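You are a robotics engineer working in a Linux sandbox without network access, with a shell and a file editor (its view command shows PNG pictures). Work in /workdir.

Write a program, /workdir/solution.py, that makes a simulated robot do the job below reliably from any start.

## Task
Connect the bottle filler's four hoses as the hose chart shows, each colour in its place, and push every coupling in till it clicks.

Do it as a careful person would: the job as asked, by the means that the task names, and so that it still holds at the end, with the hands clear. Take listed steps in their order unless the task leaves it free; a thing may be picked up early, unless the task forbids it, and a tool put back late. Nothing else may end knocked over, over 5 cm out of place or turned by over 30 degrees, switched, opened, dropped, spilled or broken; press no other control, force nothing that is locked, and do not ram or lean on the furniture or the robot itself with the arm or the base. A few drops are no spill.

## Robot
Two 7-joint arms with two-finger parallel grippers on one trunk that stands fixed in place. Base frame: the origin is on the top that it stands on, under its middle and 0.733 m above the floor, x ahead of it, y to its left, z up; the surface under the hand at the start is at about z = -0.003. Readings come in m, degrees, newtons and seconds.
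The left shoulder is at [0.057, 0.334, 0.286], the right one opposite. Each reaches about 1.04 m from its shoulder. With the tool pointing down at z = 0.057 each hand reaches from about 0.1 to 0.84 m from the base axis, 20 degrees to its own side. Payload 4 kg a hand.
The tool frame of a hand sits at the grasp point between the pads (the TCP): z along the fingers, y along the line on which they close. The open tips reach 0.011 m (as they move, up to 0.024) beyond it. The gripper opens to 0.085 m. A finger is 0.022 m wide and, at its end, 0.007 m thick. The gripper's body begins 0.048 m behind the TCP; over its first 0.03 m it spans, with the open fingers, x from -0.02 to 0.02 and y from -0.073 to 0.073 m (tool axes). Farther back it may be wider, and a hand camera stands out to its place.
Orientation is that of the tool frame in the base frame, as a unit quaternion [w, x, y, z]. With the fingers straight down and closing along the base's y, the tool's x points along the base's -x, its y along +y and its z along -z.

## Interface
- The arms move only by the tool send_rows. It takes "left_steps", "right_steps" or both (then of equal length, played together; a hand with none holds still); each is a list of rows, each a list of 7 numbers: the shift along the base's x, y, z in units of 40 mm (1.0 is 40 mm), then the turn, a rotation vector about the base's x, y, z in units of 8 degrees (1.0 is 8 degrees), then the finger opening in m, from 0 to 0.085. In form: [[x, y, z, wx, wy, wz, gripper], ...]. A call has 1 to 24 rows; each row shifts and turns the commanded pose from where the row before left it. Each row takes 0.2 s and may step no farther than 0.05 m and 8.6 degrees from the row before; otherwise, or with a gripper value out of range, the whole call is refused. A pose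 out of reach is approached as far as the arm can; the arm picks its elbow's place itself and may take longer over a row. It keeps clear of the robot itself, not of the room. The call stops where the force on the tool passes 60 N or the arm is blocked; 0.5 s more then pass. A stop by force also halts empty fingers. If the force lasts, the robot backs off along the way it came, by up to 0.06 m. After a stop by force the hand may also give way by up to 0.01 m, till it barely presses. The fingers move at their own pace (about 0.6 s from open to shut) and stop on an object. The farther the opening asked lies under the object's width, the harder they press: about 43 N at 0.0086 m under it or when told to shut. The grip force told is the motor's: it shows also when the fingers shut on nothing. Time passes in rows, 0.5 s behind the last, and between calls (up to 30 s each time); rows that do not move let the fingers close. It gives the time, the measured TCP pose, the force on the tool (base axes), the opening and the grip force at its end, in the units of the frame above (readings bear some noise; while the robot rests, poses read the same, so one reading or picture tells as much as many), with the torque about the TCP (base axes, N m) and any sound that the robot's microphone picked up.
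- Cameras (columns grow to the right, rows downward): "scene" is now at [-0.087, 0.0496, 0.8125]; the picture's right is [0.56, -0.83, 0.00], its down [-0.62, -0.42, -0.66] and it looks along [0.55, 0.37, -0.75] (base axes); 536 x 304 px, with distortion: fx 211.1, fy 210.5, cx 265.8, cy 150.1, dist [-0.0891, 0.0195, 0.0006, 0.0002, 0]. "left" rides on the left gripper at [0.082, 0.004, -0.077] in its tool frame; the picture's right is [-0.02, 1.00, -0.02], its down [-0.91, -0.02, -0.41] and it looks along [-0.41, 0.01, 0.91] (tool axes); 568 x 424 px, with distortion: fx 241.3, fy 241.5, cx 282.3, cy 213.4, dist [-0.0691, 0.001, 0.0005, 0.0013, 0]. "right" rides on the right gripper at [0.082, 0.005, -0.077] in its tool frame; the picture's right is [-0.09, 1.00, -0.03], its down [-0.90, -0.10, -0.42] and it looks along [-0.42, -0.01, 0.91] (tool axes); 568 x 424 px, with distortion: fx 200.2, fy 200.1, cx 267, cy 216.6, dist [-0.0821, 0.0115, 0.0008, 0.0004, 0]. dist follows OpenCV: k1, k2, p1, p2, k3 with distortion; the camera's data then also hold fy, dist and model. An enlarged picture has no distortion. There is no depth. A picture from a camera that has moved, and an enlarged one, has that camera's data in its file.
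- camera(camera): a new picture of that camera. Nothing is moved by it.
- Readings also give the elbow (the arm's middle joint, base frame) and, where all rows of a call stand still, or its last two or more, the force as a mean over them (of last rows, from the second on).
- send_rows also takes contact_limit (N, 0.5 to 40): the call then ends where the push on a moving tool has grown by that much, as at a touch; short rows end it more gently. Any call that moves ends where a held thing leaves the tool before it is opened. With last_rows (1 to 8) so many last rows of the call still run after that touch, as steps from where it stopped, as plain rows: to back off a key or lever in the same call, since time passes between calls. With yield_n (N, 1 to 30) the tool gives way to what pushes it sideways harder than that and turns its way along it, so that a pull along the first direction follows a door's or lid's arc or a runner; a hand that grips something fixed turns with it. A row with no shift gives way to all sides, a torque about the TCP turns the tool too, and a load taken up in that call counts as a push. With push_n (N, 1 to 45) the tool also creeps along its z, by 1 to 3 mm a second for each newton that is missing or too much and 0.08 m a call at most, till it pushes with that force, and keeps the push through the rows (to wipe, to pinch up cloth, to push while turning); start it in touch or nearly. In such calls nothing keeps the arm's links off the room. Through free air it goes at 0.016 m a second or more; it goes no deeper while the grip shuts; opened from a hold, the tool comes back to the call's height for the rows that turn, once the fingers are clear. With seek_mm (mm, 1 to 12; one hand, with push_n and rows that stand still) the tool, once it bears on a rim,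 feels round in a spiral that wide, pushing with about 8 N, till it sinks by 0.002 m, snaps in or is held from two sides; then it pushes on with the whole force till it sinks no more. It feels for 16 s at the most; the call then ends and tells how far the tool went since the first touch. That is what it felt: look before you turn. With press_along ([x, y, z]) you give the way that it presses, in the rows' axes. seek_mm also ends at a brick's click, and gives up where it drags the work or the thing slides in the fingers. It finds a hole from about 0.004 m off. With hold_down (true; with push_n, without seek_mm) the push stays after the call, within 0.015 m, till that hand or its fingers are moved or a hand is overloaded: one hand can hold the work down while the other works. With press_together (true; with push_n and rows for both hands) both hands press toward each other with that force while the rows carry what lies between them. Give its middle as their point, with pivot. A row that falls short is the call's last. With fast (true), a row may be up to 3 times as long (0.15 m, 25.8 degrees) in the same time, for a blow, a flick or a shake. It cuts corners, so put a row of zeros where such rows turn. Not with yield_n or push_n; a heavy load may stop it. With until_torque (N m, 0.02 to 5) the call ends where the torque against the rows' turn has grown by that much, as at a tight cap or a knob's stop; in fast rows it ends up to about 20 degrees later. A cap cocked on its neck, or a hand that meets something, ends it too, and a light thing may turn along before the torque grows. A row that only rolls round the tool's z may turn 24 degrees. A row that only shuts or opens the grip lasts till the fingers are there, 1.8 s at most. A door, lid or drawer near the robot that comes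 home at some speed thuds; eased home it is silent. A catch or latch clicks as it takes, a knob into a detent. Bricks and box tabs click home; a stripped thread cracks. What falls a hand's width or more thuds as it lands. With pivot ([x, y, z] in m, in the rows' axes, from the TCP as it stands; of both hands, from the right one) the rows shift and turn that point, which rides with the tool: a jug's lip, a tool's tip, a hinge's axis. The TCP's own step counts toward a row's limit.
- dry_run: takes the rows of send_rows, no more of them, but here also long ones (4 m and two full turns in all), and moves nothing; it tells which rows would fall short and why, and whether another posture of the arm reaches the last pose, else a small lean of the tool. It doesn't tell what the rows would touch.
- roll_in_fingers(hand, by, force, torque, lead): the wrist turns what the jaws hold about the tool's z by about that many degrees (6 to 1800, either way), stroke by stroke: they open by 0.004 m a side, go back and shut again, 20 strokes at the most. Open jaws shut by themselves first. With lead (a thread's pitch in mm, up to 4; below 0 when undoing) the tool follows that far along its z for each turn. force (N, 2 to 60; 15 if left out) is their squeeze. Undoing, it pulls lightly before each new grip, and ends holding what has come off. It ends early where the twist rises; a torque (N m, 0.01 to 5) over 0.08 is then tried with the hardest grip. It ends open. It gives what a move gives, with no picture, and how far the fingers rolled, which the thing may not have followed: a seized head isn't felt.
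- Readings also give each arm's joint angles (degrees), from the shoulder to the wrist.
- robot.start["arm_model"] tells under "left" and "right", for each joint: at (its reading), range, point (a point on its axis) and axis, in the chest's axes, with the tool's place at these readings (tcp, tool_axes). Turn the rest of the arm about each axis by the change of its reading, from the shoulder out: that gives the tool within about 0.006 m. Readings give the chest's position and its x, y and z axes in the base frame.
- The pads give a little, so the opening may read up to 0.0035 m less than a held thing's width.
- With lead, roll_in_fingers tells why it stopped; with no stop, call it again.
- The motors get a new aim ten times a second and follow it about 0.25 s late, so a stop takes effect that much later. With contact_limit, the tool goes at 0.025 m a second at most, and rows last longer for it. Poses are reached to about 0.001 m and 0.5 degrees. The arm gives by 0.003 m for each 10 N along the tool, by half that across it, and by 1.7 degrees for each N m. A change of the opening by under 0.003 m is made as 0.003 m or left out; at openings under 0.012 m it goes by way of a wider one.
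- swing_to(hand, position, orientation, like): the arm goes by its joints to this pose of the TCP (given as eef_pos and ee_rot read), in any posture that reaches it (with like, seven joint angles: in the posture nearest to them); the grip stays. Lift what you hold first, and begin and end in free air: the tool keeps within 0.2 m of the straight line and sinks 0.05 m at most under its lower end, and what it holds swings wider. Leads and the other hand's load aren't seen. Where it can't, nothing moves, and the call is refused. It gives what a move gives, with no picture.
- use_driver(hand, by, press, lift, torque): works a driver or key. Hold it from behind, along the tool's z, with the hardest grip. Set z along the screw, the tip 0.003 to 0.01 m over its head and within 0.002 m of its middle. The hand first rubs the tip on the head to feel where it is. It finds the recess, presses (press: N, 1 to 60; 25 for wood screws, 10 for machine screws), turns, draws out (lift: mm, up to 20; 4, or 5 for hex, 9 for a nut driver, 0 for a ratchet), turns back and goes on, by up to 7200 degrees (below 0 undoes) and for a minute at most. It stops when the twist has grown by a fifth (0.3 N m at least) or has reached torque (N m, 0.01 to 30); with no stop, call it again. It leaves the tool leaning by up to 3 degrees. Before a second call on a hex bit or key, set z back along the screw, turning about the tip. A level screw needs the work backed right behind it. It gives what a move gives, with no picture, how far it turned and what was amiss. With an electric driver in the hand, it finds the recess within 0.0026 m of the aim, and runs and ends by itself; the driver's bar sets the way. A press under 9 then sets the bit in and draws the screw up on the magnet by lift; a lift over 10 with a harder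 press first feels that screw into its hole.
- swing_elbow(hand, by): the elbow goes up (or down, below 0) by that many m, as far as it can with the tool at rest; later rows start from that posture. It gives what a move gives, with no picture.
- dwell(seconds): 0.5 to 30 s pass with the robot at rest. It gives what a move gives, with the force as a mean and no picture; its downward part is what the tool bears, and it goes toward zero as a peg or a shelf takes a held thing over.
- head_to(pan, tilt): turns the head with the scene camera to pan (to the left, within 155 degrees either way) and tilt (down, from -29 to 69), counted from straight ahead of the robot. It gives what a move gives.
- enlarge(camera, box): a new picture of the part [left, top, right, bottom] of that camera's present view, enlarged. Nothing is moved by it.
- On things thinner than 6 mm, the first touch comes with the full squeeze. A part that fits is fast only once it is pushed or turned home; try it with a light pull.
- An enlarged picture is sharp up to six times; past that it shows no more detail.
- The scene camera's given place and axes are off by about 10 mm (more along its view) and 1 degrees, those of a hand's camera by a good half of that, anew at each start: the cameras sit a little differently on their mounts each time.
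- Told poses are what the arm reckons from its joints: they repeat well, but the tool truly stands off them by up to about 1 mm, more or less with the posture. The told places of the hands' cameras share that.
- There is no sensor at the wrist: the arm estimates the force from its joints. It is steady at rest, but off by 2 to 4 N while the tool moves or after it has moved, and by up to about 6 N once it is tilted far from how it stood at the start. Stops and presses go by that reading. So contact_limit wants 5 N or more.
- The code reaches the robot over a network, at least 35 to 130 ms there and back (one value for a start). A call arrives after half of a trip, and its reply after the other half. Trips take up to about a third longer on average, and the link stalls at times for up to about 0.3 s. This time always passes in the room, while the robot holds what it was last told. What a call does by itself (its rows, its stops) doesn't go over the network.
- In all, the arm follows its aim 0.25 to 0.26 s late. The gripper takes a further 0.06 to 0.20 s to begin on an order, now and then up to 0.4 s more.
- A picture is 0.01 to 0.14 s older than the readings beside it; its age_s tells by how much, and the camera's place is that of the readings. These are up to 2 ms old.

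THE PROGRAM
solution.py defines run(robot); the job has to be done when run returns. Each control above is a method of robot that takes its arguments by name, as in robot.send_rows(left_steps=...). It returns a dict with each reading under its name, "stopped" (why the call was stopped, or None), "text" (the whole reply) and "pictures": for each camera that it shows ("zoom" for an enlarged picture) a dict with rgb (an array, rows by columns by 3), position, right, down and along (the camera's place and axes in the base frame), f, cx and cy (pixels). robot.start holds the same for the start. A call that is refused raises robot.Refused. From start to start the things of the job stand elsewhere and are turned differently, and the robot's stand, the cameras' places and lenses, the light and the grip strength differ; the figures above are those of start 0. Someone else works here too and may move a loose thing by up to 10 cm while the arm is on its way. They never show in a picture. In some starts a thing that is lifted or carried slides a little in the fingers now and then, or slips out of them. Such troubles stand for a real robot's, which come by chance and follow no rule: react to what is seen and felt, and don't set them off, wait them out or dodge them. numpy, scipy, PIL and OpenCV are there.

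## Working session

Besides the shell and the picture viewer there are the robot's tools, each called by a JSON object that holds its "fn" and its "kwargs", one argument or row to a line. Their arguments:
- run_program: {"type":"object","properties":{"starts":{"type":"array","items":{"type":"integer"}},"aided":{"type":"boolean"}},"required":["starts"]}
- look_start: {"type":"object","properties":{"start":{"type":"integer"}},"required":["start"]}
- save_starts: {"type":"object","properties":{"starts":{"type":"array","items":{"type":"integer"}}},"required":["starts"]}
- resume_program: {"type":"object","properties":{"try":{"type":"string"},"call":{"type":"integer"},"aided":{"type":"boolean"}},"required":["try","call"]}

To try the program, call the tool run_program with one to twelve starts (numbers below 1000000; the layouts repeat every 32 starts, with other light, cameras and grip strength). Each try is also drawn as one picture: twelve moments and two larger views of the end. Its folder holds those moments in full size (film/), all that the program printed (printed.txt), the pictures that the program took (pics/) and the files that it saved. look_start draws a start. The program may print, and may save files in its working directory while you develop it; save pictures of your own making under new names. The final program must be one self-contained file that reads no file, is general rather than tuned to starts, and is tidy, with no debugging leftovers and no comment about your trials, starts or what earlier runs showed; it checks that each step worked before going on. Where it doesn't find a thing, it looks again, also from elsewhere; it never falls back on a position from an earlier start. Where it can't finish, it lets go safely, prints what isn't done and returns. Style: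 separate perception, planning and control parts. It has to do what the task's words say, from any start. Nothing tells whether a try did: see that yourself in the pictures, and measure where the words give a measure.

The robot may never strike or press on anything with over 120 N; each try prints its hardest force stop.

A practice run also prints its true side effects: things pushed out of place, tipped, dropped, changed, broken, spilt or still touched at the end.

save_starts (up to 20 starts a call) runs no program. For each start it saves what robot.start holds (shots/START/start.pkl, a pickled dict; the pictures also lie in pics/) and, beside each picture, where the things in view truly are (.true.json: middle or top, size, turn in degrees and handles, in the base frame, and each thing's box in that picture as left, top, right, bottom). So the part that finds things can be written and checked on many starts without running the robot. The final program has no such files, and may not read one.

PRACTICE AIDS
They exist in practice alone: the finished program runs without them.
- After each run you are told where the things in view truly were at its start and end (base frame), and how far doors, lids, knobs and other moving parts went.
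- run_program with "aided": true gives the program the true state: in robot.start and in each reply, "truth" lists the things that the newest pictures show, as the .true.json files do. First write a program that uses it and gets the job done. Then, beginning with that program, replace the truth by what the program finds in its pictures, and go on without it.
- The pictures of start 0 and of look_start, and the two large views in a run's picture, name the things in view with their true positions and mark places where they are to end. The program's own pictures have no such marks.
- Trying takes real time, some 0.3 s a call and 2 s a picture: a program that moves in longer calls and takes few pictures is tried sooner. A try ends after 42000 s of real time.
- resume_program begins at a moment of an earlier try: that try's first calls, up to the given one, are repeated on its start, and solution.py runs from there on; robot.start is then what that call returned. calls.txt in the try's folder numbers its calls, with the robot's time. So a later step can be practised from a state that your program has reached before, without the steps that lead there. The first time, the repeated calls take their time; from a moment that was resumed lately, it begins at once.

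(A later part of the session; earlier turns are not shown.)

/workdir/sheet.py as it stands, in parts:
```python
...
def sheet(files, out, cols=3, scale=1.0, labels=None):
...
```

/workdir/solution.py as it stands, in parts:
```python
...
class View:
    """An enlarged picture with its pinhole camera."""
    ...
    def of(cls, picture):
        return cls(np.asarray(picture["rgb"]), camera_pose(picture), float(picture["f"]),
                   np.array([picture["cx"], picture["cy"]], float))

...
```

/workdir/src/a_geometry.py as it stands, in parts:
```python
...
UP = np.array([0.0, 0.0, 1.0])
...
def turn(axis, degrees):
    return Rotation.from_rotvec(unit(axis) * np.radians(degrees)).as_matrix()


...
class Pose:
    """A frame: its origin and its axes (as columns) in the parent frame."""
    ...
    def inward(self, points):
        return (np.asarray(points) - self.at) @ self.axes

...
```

```bash
cd /workdir && cat dev/collect.py; for s in 128 150 157; do echo == $s; cat runs/013_start$s/log.txt | cut -c1-220 | head -50; ls runs/013_start$s runs/013_start$s/pics | head -20; done
```

```text
import pickle, sys
SU=np.array([0,.104,.1665,.240,.294,.3475,.424,.4945])
def box(lo,hi,n=4): return np.array(list(itertools.product(*[np.linspace(a,b,n) for a,b in zip(lo,hi)])))
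def run(robot):
    sys.stdout=open('log.txt','w',buffering=1)
    D={'truth':{}}
    def tr(r):
        for t in r.get('truth',[]): D['truth'][(t['name'],tuple(np.round(t['centre'],2)))]=t
    tr(robot.start)
    H={s:Hand(robot,s) for s in ('left','right')}
    def go(h,pose,tag):
        ok=h.travel(pose); print(tag,ok,round(h.kinematics.posture([pose])[1]),h.kinematics.posture([pose])[0].round(),h.joints.round(),h.reading['time'],(1000*(h.pose.at-pose.at)).round(1)); return ok
    def park(h): go(h,Pose(np.array([0.36,0.30*h.kinematics.sign,0.56]),tool_axes(level_direction(30 if h.side=='left' else 60),20)),'park')
    def cam(h,at,axes): return Pose(at-axes@h.told_mount.at,axes)
    park(H['left']); h=H['right']
    go(h,Pose(np.array([0.5,-0.27,0.30]),tool_axes(level_direction(90),45)),'over')
    D['over']=h.look(box([0.15,-0.12,0.03],[0.95,0.55,0.09]),2)
    ch=[t for t in D['truth'].values() if t['name']=='hose chart'][0]
    A=turn(UP,ch['yaw']); z=np.median([t['centre'][2] for t in D['truth'].values() if 'coupling' in t['name']])-0.008
    o=np.array(ch['centre'])+A@[-0.243,-0.277,0]; o[2]=z; row=Pose(o,A); D['row']=(o,A)
    if o[1]>0.3:
        go(h,Pose(np.array([0.4,-0.35,0.35]),tool_axes(level_direction(90),20)),'park'); h=H['left']
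    D['side']=h.side; D['cal']=[]
    go(h,cam(h,row.outward([0.245,-0.22,0.32]),A@tool_axes(level_direction(90),58,-10)),'chart')
    D['chart']=h.look(row.outward(box([-0.03,0.27,0.13],[0.52,0.28,0.36]))); D['cal']+=h.look(row.outward(box([-0.04,-0.02,0.03],[0.54,0.02,0.08])),2)
    for u,head,tilt,roll,c in [(0.06,120,30,0,[0.17,-0.2,0.23]),(0.08,90,15,-20,[0.0,-0.18,0.24]),(0.14,50,35,0,[0.02,-0.2,0.23]),(0.2,135,25,-10,[0.28,-0.2,0.24]),(0.3,90,40,-10,[0.28,-0.22,0.2]),(0.38,45,35,0,[0.27,-0.2,0.23]),(0.43,80,25,-30,[0.36,-0.19,0.22])]:
        if go(h,cam(h,row.outward(c),A@tool_axes(level_direction(head),tilt,roll)),'cal'):
            D['cal']+=h.look(row.outward(box([u-0.13,-0.02,0.03],[u+0.13,0.02,0.08])))
    D['survey']=[]
    for c,head,tilt,roll in [([0.40,-0.30,0.38],90,15,-5),([0.24,-0.12,0.38],90,-5,-5),([0.08,-0.30,0.38],90,15,-5)]:
        if go(h,cam(h,row.outward(c),A@tool_axes(level_direction(head),tilt,roll)),'survey'):
            D['survey'].append(h.look(row.outward(box([-0.15,-0.40,0.0],[0.70,0.0,0.06])),2))
    tr(robot.camera(camera=h.side))
    D['close']=[]
    for col in ['yellow','blue']:
        C=[t for t in D['truth'].values() if t['name']==col+' hose coupling']; c=np.array(min(C,key=lambda t:abs(t['centre'][0]-0.5))['centre'])
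        E=np.array([t['corners'] for t in D['truth'].values() if t['name']==col+' hose'][0]); d=unit(c-E[np.argmin(length(E-c))]); V=[]
        for off,tilt,roll in [([-0.09,-0.07,0.19],15,-15),([0.0,-0.14,0.18],25,-5),([0.07,-0.06,0.19],15,0)]:
            if go(h,cam(h,c+A@off,A@tool_axes(level_direction(90),tilt,roll)),'close'): V+=h.look(box(c-0.05,c+0.05))
        D['close'].append((col,c,d,V))
    def plain(x):
        if isinstance(x,View): return dict(rgb=x.rgb,position=x.camera.at,right=x.camera.axes[:,0],down=x.camera.axes[:,1],along=x.camera.axes[:,2],f=x.focal,cx=x.centre[0],cy=x.centre[1])
        if isinstance(x,(list,tuple)): return [plain(y) for y in x]
        return x
    pickle.dump({k:plain(v) for k,v in D.items()},open('data.pkl','wb'))
== 128
park True 15 [143.  11. 139.  69.   4. 102. 147.] [136.  14. 142.  70.  -0. 103. 155.] 8.9 [-0.6  0.   0. ]
over True 26 [-39.  29. -29.  91. 149. -77. 113.] [-38.  29. -28.  90. 149. -76. 113.] 20.1 [ 0.   0.  -0.1]
chart True 35 [-14.  33. -52.  94. 140. -35.  99.] [-13.  34. -49.  93. 138. -36. 101.] 24.1 [-0.4 -0.2  0.2]
cal True 25 [  -3.   54.  -75.   89. -150.  -58.   52.] [  -2.   56.  -75.   87. -148.  -59.   51.] 40.6 [ 0.2  0.1 -0.2]
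cal True 34 [  22.   40.  -74.  111. -109.  -61.  -34.] [  25.   39.  -69.  110. -110.  -58.  -34.] 46.7 [-0.2  0.4 -0.8]
cal True 24 [ -1.  37. -81. 121. -97. -45. -78.] [  2.  37. -76. 119. -96. -42. -77.] 50.8 [ 0.6  0.4 -0.7]
cal True 26 [  -1.   57.  -71.   74. -149.  -67.   78.] [   0.   59.  -72.   73. -147.  -67.   77.] 60.4 [-0.1  0.1 -0. ]
cal True 30 [ -10.   54.  -66.   90. -145.  -31.   39.] [  -9.   57.  -67.   89. -140.  -32.   37.] 64.3 [-0.2  0.9 -0.3]
cal True 55 [  -1.   48.  -60.   85. -120.  -39.  -30.] [   1.   49.  -58.   84. -120.  -38.  -30.] 69.6 [-0.2 -0.2 -0.1]
cal True 63 [   9.   53.  -55.   78. -105.  -42.    3.] [  10.   55.  -54.   76. -104.  -42.    2.] 73.2 [-0.2  0.1 -0. ]
survey True 3 [  15.   57.  -46.   18. -151.  -98.   59.] [  15.   58.  -52.   18. -145.  -98.   58.] 78.0 [-0.3 -0.1  0.3]
survey True -15 [  48.   64.  -43.    2. -130. -115.   43.] [  47.   64.  -58.    5. -116. -113.   40.] 81.7 [-0.9 -1.2 -0.5]
survey True 26 [ -18.   30.  -91.   96. -149.  -69.   15.] [ -15.   32.  -88.   94. -147.  -70.   14.] 87.8 [-0.2 -0.1  0.1]
close True 57 [  25.   52.  -57.   84. -118.  -54.   -4.] [  26.   53.  -56.   82. -118.  -54.   -4.] 91.7 [-0.1 -0.   0. ]
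close True 33 [   8.   53.  -56.   81. -142.  -45.   27.] [   8.   55.  -56.   80. -140.  -45.   25.] 95.1 [ 0.1  0.4 -0.3]
close True 15 [  30.   68.  -46.   30. -148.  -78.   40.] [  30.   70.  -49.   29. -144.  -78.   39.] 99.3 [ 0.1 -0.   0.4]
close True 25 [  16.   41.  -74.  120. -107.  -53.  -38.] [  19.   40.  -68.  118. -108.  -50.  -36.] 105.1 [ 0.3  0.3 -0.8]
close True 25 [ -13.   41.  -73.  120. -125.  -32.   -0.] [ -11.   43.  -71.  119. -124.  -32.   -1.] 108.8 [-1.  -0.2  0.3]
close True 36 [   8.   49.  -60.   91. -139.  -53.   14.] [   8.   50.  -60.   90. -138.  -53.   14.] 112.2 [-0.2  0.7  0.9]
runs/013_start128:
calls.txt
data.pkl
film
film.png
log.txt
pics
printed.txt
solution.py

runs/013_start128/pics:
000_left.json
000_left.png
000_right.json
000_right.png
000_scene.json
000_scene.png
007_zoom.json
007_zoom.png
008_zoom.json
== 150
park True 15 [143.  11. 139.  69.   4. 102. 147.] [136.  14. 142.  70.  -0. 102. 155.] 8.8 [ 0.1 -0.1  0.1]
over True 26 [-39.  29. -29.  91. 149. -76. 113.] [-37.  29. -26.  90. 148. -77. 114.] 24.1 [-0.3  0.   0.1]
chart True 25 [-41.  41. -56.  88. 150. -54. 104.] [-40.  41. -53.  88. 148. -54. 107.] 27.2 [-0.6 -0.6 -0.2]
cal True 26 [ -34.   58.  -83.   94. -149.  -68.   68.] [ -32.   61.  -83.   92. -147.  -69.   67.] 44.2 [ 0.3  0.1 -0.3]
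cal True 12 [ -26.   34.  -91.  133. -108.  -47.  -22.] [ -24.   33.  -84.  132. -107.  -42.  -21.] 50.5 [0.  0.5 0.1]
cal True 13 [ -48.   35.  -89.  132. -107.  -26.  -45.] [ -46.   35.  -84.  130. -106.  -24.  -44.] 53.5 [-0.  0.  0.]
cal True 29 [ -28.   61.  -78.   77. -146.  -76.   93.] [ -27.   63.  -79.   76. -144.  -76.   92.] 62.2 [ 0.2 -0.4 -0.4]
cal True 31 [ -38.   63.  -77.   88. -144.  -45.   58.] [ -36.   64.  -75.   87. -145.  -45.   59.] 65.9 [-0.3 -0.  -0.1]
cal True 38 [ -27.   48.  -60.   88. -137.  -35.    1.] [ -26.   50.  -60.   86. -136.  -35.    1.] 70.7 [-0.1 -0.7  0.5]
cal True 60 [ -18.   52.  -56.   85. -115.  -32.   24.] [ -17.   53.  -55.   84. -115.  -31.   24.] 73.7 [ 0.1 -0.5  1.8]
survey True -6 [  -3.   61.  -44.    9. -153. -105.   78.] [  -3.   62.  -61.    9. -137. -105.   76.] 76.6 [-0.7  0.1 -0.9]
survey True 26 [  13.   44.  -38.   52. -147.  -91.   43.] [  13.   45.  -40.   52. -146.  -91.   43.] 80.5 [ 0.1  0.1 -0.5]
survey True 28 [ -57.   39. -105.  102. -147.  -74.   36.] [ -54.   40. -101.  101. -146.  -74.   36.] 85.4 [-0.  -0.1 -0.6]
close False -10 [ -75.   29. -108.  155. -116.  -26.    1.] [ -54.   40. -101.  101. -146.  -74.   36.] 85.4 [155.4  27.9 178.6]
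close True 12 [ -79.   39.  -79.  133. -158.  -36.   74.] [ -78.   41.  -78.  131. -154.  -36.   71.] 89.5 [-0.2  0.6  0.3]
close True 26 [ -48.   41.  -73.  119. -144.  -46.   43.] [ -47.   43.  -71.  118. -142.  -46.   43.] 92.8 [-0.6 -0.9  0.2]
close True 43 [ -29.   47.  -63.  102. -128.  -41.   34.] [ -28.   49.  -62.  101. -126.  -41.   34.] 95.7 [-0.2 -0.1  0.3]
close True 31 [ -35.   62.  -68.   75. -144.  -61.   64.] [ -34.   64.  -68.   73. -142.  -62.   63.] 99.1 [-0.  -0.  -0.2]
close True 27 [ -10.   67.  -55.   42. -145.  -79.   64.] [ -10.   68.  -56.   42. -143.  -79.   64.] 102.4 [-0.1 -0.6  0.6]
runs/013_start150:
calls.txt
data.pkl
film
film.png
log.txt
pics
printed.txt
solution.py

runs/013_start150/pics:
000_left.json
000_left.png
000_right.json
000_right.png
000_scene.json
000_scene.png
007_zoom.json
007_zoom.png
008_zoom.json
== 157
park True 15 [143.  11. 139.  69.   4. 102. 147.] [137.  14. 142.  70.  -0. 102. 155.] 16.5 [0.  0.1 0.1]
over True 26 [-39.  29. -29.  91. 149. -76. 113.] [-38.  29. -27.  90. 148. -77. 114.] 26.6 [-0.4 -0.9 -0.1]
park True 24 [ -72.   50. -114.   94. -149.  -93.   50.] [ -70.   51. -111.   92. -148.  -92.   52.] 44.3 [ 0.5  0.2 -0.2]
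chart True 20 [48. 43. 28. 69. 34. 97. 53.] [48. 42. 29. 70. 34. 97. 53.] 51.2 [-0.8 -0.2  0.1]
cal True 33 [ 14.  33. -14.  92.  21.  84.  19.] [ 14.  33. -13.  92.  20.  84.  20.] 55.1 [ 0.5 -0.2 -0.2]
cal True 6 [-34.   6. -81. 139.  42.  50.   3.] [-26.   9. -73. 137.  45.  50.   2.] 59.6 [0.3 0.2 0.1]
cal True 21 [ 23.  16. -26. 124.  47.  63.  44.] [ 24.  16. -26. 123.  47.  63.  44.] 63.6 [-0.3 -0.2 -0.1]
cal True 29 [ 13.  40. -12.  76.  23.  88.   8.] [ 14.  40. -10.  75.  22.  88.   8.] 67.6 [ 0.6  0.3 -0.7]
cal True 35 [ 21.  44. -11.  79.  45.  82.  33.] [ 20.  45. -12.  79.  46.  82.  33.] 70.7 [ 0.6  0.3 -0.7]
cal True 57 [ 14.  35. -13.  88.  50.  59.  76.] [ 14.  36. -13.  88.  50.  59.  77.] 74.7 [ 0.4 -1.  -0. ]
cal True 53 [  8.  37. -13.  92.  61.  45.  28.] [  8.  38. -13.  92.  61.  45.  28.] 79.0 [ 0.1 -0.7 -0.1]
survey False -22 [ 18.  63.  -8.   2.  25. 116.  72.] [  8.  38. -13.  92.  61.  45.  28.] 79.0 [ -21.3  110.5 -138. ]
survey True 47 [-17.  21. -19.  85.   2.  70.  84.] [-19.  21. -21.  85.   3.  70.  84.] 83.9 [-0.1 -0.  -0.3]
survey True 32 [ 17.  14. -27.  92.  20.  85.  36.] [ 18.  14. -26.  91.  20.  85.  37.] 88.2 [-0.1 -0.1 -0.2]
close True 47 [ 10.  34. -14.  98.  38.  49.  35.] [ 10.  34. -15.  98.  38.  50.  35.] 92.1 [-0.5 -0.3  0.4]
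close True 35 [ 20.  54. -10.  56.  32.  82.  49.] [ 19.  55. -11.  56.  33.  82.  49.] 95.8 [-0.2  0.  -0.3]
close True 26 [ 8. 60. -9. 41. 22. 85. 68.] [ 8. 60. -9. 41. 22. 84. 69.] 98.6 [-0.1  0.1  1.2]
close True 13 [ 26.  16. -26. 132.  40.  47.  -1.] [ 27.  17. -25. 131.  40.  46.  -1.] 104.4 [ 0.2 -0.1 -0. ]
close True 44 [ 33.  33. -14. 101.  29.  68.  21.] [ 32.  33. -14. 101.  29.  68.  21.] 107.6 [-0.2 -0.4 -0. ]
close True 43 [ 13.  31. -15. 102.  24.  59.  44.] [ 12.  32. -16. 101.  25.  59.  44.] 110.6 [0.5 0.1 0. ]
runs/013_start157:
calls.txt
data.pkl
film
film.png
log.txt
pics
printed.txt
solution.py

runs/013_start157/pics:
000_left.json
000_left.png
000_right.json
000_right.png
000_scene.json
000_scene.png
007_zoom.json
007_zoom.png
008_zoom.json
```

```bash
cd /workdir && cat sheet.py; cat > build.sh <<'EOF'
#!/bin/bash
# usage: build.sh [extra dev files]
cd /workdir
cat src/[a-z]_*.py "$@" > solution.py
python3 -m py_compile solution.py && wc -l solution.py
cat src/[a-z]_*.py > dev/lib.py
EOF
chmod +x build.sh; cat src/[a-z]_*.py > dev/lib.py
cat > dev/ds.py <<'EOF'
import sys,pickle,glob
sys.path[:0]=['/workdir','/workdir/dev']
from lib import *
from sheet import sheet
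np.set_printoptions(precision=4,suppress=True,linewidth=170)
def rev(x):
    if isinstance(x,dict) and 'rgb' in x: return View.of(x)
    if isinstance(x,list): return [rev(y) for y in x]
    return x
def load(p):
    return {k:rev(v) for k,v in pickle.load(open(p+'/data.pkl','rb')).items()}
def bgr(v): return np.ascontiguousarray(v.rgb[...,::-1])
EOF
cat > tmp/t.py <<'EOF'
import sys; sys.path.insert(0,'/workdir/dev')
from ds import *
D=load('runs/013_start128')
V=D['over']+D['chart']+D['cal']+sum(D['survey'],[])+D['close'][0][3]
print([v.rgb.shape for v in V],[round(v.focal) for v in V])
sheet([bgr(v) for v in V],'tmp/a.png',4,0.8)
EOF
python3 tmp/t.py; nproc; free -g
```

```text
import cv2, numpy as np, sys
def sheet(files, out, cols=3, scale=1.0, labels=None):
    ims=[]
    for i,f in enumerate(files):
        im=cv2.imread(f) if isinstance(f,str) else f.copy()
        if scale!=1: im=cv2.resize(im,None,fx=scale,fy=scale,interpolation=cv2.INTER_AREA if scale<1 else cv2.INTER_CUBIC)
        cv2.putText(im,labels[i] if labels else (f[-28:] if isinstance(f,str) else str(i)),(3,14),0,0.45,(0,255,255),1)
        ims.append(im)
    h=max(i.shape[0] for i in ims); w=max(i.shape[1] for i in ims)
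    rows=(len(ims)+cols-1)//cols
    S=np.zeros((rows*h,cols*w,3),np.uint8)
    for i,im in enumerate(ims):
        S[i//cols*h:i//cols*h+im.shape[0], i%cols*w:i%cols*w+im.shape[1]]=im
    cv2.imwrite(out,S)
if __name__=='__main__':
    sheet(sys.argv[4:],sys.argv[1],int(sys.argv[2]),float(sys.argv[3]))
[(421, 568, 3), (421, 568, 3), (421, 568, 3), (421, 568, 3), (421, 568, 3), (421, 568, 3), (421, 568, 3), (421, 568, 3), (421, 568, 3), (421, 568, 3), (421, 568, 3), (421, 568, 3), (421, 568, 3), (421, 568, 3), (421, 568, 3), (421, 568, 3), (421, 568, 3), (421, 568, 3), (421, 568, 3), (421, 568, 3), (421, 568, 3)] [437, 442, 473, 410, 419, 612, 558, 602, 498, 511, 565, 514, 299, 299, 318, 318, 319, 319, 542, 592, 522]
2
               total        used        free      shared  buff/cache   available
Mem:               3           0           3           0           0           3
Swap:              0           0           0
```

View /workdir/tmp/a.png

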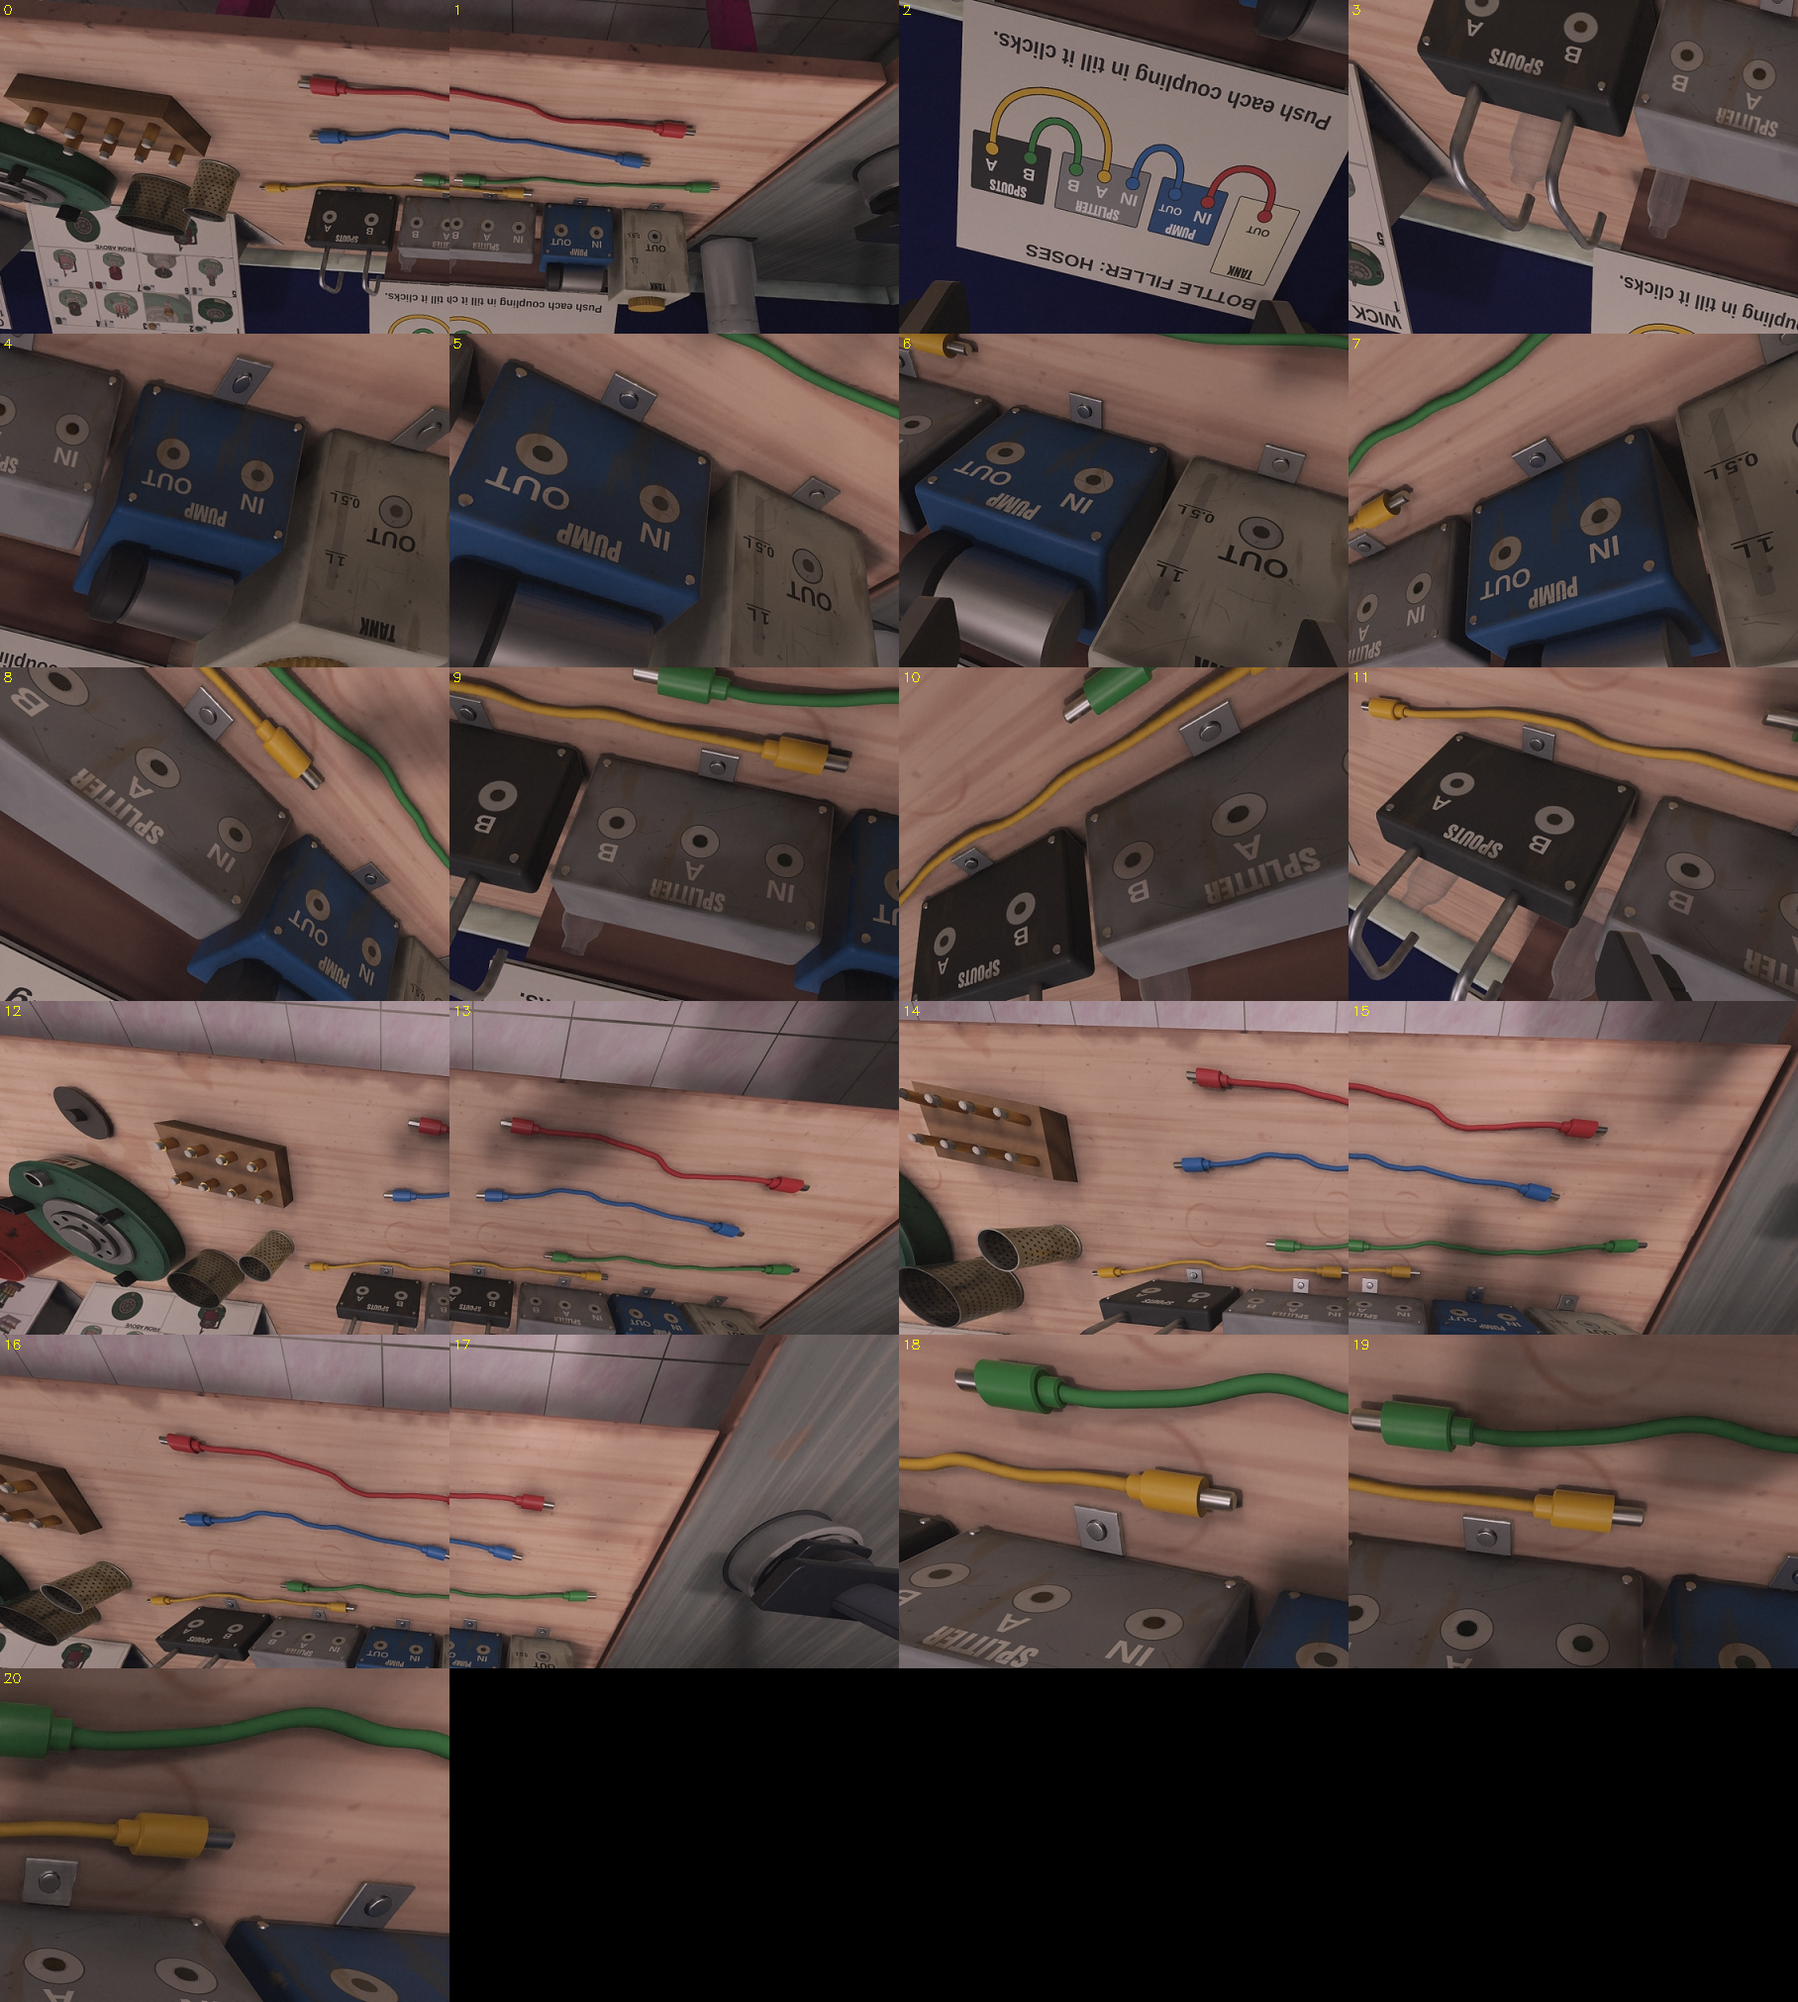

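```bash
cd /workdir && cat > tmp/t.py <<'EOF'
import sys; sys.path.insert(0,'/workdir/dev')
from ds import *
A=[]
for s in (150,157):
    D=load(f'runs/013_start{s}')
    V=D['over']+D['chart']+D['cal'][:5]+sum(D['survey'][-2:],[])+D['close'][1][3]
    print([round(v.focal) for v in V]); A+=V
sheet([bgr(v) for v in A],'tmp/a.png',5,0.6)
EOF
python3 tmp/t.py
```

```text
[537, 539, 488, 555, 525, 606, 537, 618, 454, 456, 449, 458, 584, 617, 528]
[425, 418, 486, 398, 413, 612, 552, 620, 364, 369, 359, 359, 546, 598, 527]
```

View /workdir/tmp/a.png

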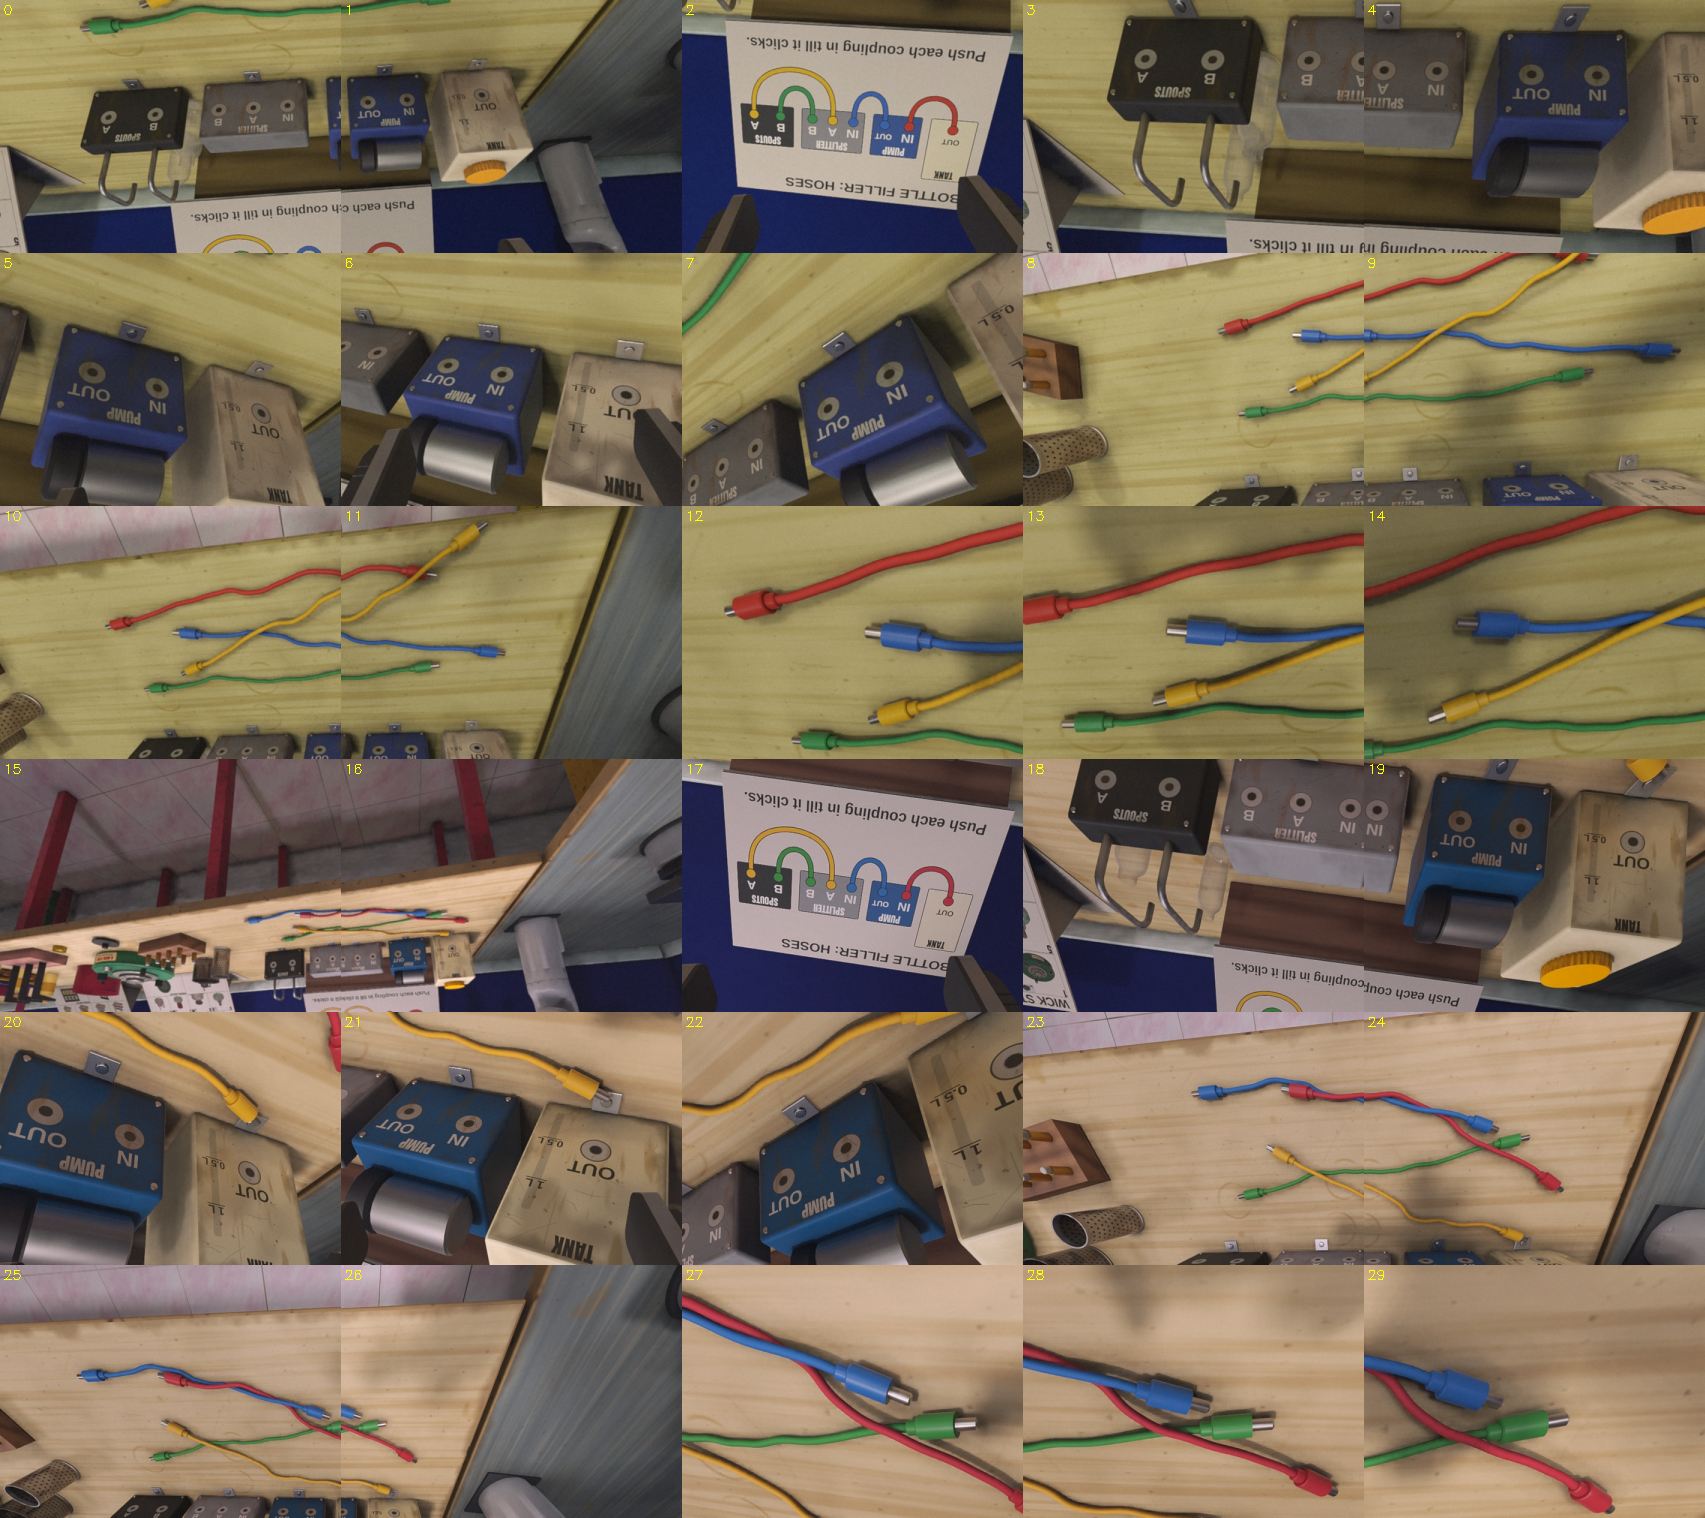

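```bash
cd /workdir && ls runs/013_start150/film | head -20; cat > tmp/t.py <<'EOF'
import sys; sys.path.insert(0,'/workdir/dev')
from ds import *
import json
for s in range(32):
    st=pickle.load(open(f'shots/{s}/start.pkl','rb'))
    T={}
    for f in glob.glob(f'shots/{s}/pics/*.true.json'):
        J=json.load(open(f)); J=J if isinstance(J,list) else J.get('things',J)
        for t in J: T[(t['name'],tuple(np.round(t['centre'],2)))]=t
    ch=[t for t in T.values() if t['name']=='hose chart']
    if not ch: print(s,'nochart'); continue
    ch=ch[0]; A=turn(UP,ch['yaw']); o=np.array(ch['centre'])+A@[-0.243,-0.277,0]; o[2]=0; row=Pose(o,A)
    out=[]
    for c in 'red blue yellow green'.split():
        P=sorted([tuple((100*row.inward(t['centre'])[:2]).round().astype(int)) for t in T.values() if t['name']==c+' hose coupling'])
        out.append(c[0]+' '.join(f'{a},{b}' for a,b in P))
    print(s,o[:2].round(2),round(ch['yaw']),'L',np.round(st['left_eef_pos'],2),round(st['left_joint angles'][6]),'R',np.round(st['right_eef_pos'],2),' | '.join(out))
print(st['arm_model']['right']['range'])
EOF
python3 tmp/t.py; python3 sheet.py tmp/a.png 3 0.7 runs/013_start150/film/0{1,2,5}*.png runs/013_start157/film/0{2,4,8}*.png
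```

```text
00_0s.png
01_8s.png
02_23s.png
03_43s.png
04_49s.png
05_61s.png
06_77s.png
07_84s.png
08_90s.png
09_95s.png
10_101s.png
11_103s.png
0 [0.27 0.19] 0 L [0.4  0.23 0.4 ] 142 R [ 0.37 -0.09  0.4 ] r6,-22 42,-25 | b9,-15 45,-16 | y25,-4 | g-4,-10 32,-7
1 [0.31 0.18] 3 L [0.4  0.23 0.33] 124 R [ 0.44 -0.14  0.33] r-7,-16 28,-23 | b9,-21 45,-22 | y21,-14 57,-15 | g3,-1 38,-6
2 [0.28 0.01] -5 L [0.54 0.07 0.35] 145 R [ 0.37 -0.28  0.39] r7,-22 42,-28 | b-5,-17 30,-16 | y14,-7 48,-19 | g7,-5 42,-3
3 [0.3  0.09] 5 L [0.34 0.16 0.41] 148 R [ 0.34 -0.16  0.42] r3,-15 37,-27 | b1,-25 37,-25 | y18,-13 54,-11 | g8,-6 44,-5
4 [0.31 0.07] 1 L [0.36 0.1  0.41] 142 R [ 0.34 -0.16  0.41] r3,-15 36,-25 | b-3,-24 31,-22 | y13,-10 48,-5 | g0,-6 35,-12
5 [0.29 0.09] 2 L [0.34 0.17 0.4 ] 149 R [ 0.42 -0.19  0.36] r-2,-16 32,-25 | b13,-18 49,-18 | y21,-4 55,-15 | g1,-8 35,-3
6 [0.3  0.15] -5 L [0.35 0.14 0.41] 145 R [ 0.43 -0.16  0.32] r0,-24 35,-19 | b-2,-17 33,-7 | y21,-6 56,-16 | g7,-20 41,-8
7 [0.34 0.11] -1 L [0.35 0.15 0.39] 146 R [ 0.42 -0.19  0.34] r-5,-23 30,-26 | b0,-22 36,-20 | y17,-3 53,-2 | g-6,-12 30,-14
8 [0.3 0.1] 0 L [0.36 0.12 0.42] 143 R [ 0.49 -0.23  0.32] r-6,-10 23,-27 | b16,-16 52,-20 | y4,-13 39,-17 | g8,-7 44,-9
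9 [0.25 0.11] -7 L [0.36 0.1  0.34] 139 R [ 0.42 -0.19  0.37] r0,-27 33,-16 | b8,-21 43,-19 | y18,-11 52,-14 | g5,-9 40,-2
10 [0.37 0.12] -6 L [0.43 0.15 0.36] 146 R [ 0.33 -0.18  0.42] r-8,-23 28,-25 | b2,-13 33,-16 | y3,-20 38,-30 | g10,-11 46,-11
11 [0.29 0.08] 4 L [0.42 0.2  0.35] 144 R [ 0.34 -0.16  0.42] r7,-22 42,-17 | b-4,-12 30,0 | y17,-10 53,-7 | g4,-18 38,-13
12 [0.29 0.1 ] -2 L [0.45 0.11 0.31] 140 R [ 0.41 -0.21  0.34] r-6,-26 30,-22 | b14,-14 49,-23 | y23,-4 58,-11 | g6,-6 41,-12
13 [0.28 0.13] -1 L [0.42 0.19 0.37] 153 R [ 0.34 -0.16  0.42] r8,-25 44,-26 | b-6,-15 29,-15 | y19,-4 54,-15 | g-2,-4 32,-13
14 [0.29 0.13] 3 L [0.41 0.2  0.31] 155 R [ 0.36 -0.1   0.37] r-7,-19 29,-18 | b2,-22 37,-25 | y14,-13 48,-5 | g-2,-8 33,-14
15 [0.27 0.1 ] -4 L [0.41 0.2  0.35] 152 R [ 0.4  -0.23  0.36] r0,-24 35,-26 | b9,-17 44,-20 | y5,0 40,-8 | g7,-12 41,-3
16 [0.29 0.03] 0 L [0.37 0.07 0.4 ] 140 R [ 0.31 -0.21  0.4 ] r4,-30 38,-22 | b16,-14 50,-28 | y5,-24 39,-15 | g4,-10 40,-8
17 [0.25 0.19] 1 L [0.44 0.32 0.38] 145 R [ 0.36 -0.11  0.43] r-6,-23 30,-21 | b-2,-7 34,-8 | y21,-1 52,-15 | g8,-10 43,-3
18 [0.31 0.01] 0 L [0.37 0.07 0.38] 140 R [ 0.47 -0.27  0.33] r-9,-28 25,-17 | b0,-14 34,-25 | y-1,-8 34,-4 | g7,-3 42,-9
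19 [0.28 0.11] 1 L [0.35 0.14 0.41] 145 R [ 0.48 -0.25  0.33] r7,-22 43,-21 | b1,-17 37,-21 | y-3,-14 33,-10 | g25,12 28,-18
20 [0.29 0.03] -4 L [0.36 0.09 0.41] 142 R [ 0.36 -0.28  0.36] r1,-9 34,-3 | b-1,-11 32,-23 | y3,-18 36,-6 | g13,-7 47,-13
21 [0.31 0.07] -6 L [0.43 0.17 0.35] 149 R [ 0.46 -0.28  0.31] r-2,-19 32,-9 | b8,-22 43,-20 | y2,-6 37,-3 | g11,-5 47,-7
22 [ 0.36 -0.02] -4 L [0.45 0.08 0.39] 143 R [ 0.37 -0.28  0.37] r6,-24 42,-21 | b-3,-13 32,-19 | y1,-27 33,-13 | g6,-11 41,-10
23 [0.33 0.12] 0 L [0.34 0.17 0.39] 150 R [ 0.42 -0.18  0.34] r-6,-28 30,-23 | b0,-10 35,-16 | y1,-9 36,-1 | g10,-3 45,-9
24 [0.29 0.09] 5 L [0.36 0.11 0.42] 144 R [ 0.41 -0.21  0.35] r-1,-24 34,-19 | b5,-18 41,-18 | y15,-13 50,-15 | g14,-6 49,-1
25 [0.3 0.1] 2 L [0.35 0.13 0.37] 142 R [ 0.35 -0.13  0.39] r5,-28 39,-28 | b-3,-10 33,-12 | y23,-1 56,-13 | g7,-11 42,-19
26 [0.31 0.1 ] -5 L [0.44 0.13 0.35] 142 R [ 0.4  -0.23  0.37] r-4,-15 31,-24 | b-1,-10 33,-22 | y13,-3 49,-6 | g3,-8 38,-8
27 [0.34 0.04] -4 L [0.54 0.09 0.32] 141 R [ 0.31 -0.21  0.42] r-3,-22 32,-30 | b10,-17 44,-27 | y9,-10 44,-19 | g15,-3 51,-7
28 [0.28 0.09] 2 L [0.43 0.16 0.35] 145 R [ 0.34 -0.16  0.41] r5,-23 40,-21 | b9,-16 44,-16 | y25,-8 59,-1 | g2,-11 36,-11
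29 [0.28 0.37] 6 L [0.41 0.48 0.37] -146 R [0.37 0.06 0.33] r-1,-10 31,-23 | b9,-18 44,-24 | y2,-2 35,-15 | g5,-16 41,-10
30 [0.33 0.04] 3 L [0.44 0.14 0.31] 142 R [ 0.41 -0.22  0.4 ] r4,-24 39,-22 | b4,-15 40,-18 | y16,-5 51,-8 | g8,-9 41,1
31 [0.31 0.07] 1 L [0.37 0.08 0.35] 138 R [ 0.42 -0.18  0.38] r-1,-21 35,-25 | b9,-16 42,-29 | y23,-9 59,-6 | g1,-12 36,-16
[[-175.0, 175.0], [-126.0, 126.0], [-175.0, 175.0], [2.0, 145.0], [-175.0, 175.0], [-117.0, 117.0], [-175.0, 175.0]]
```

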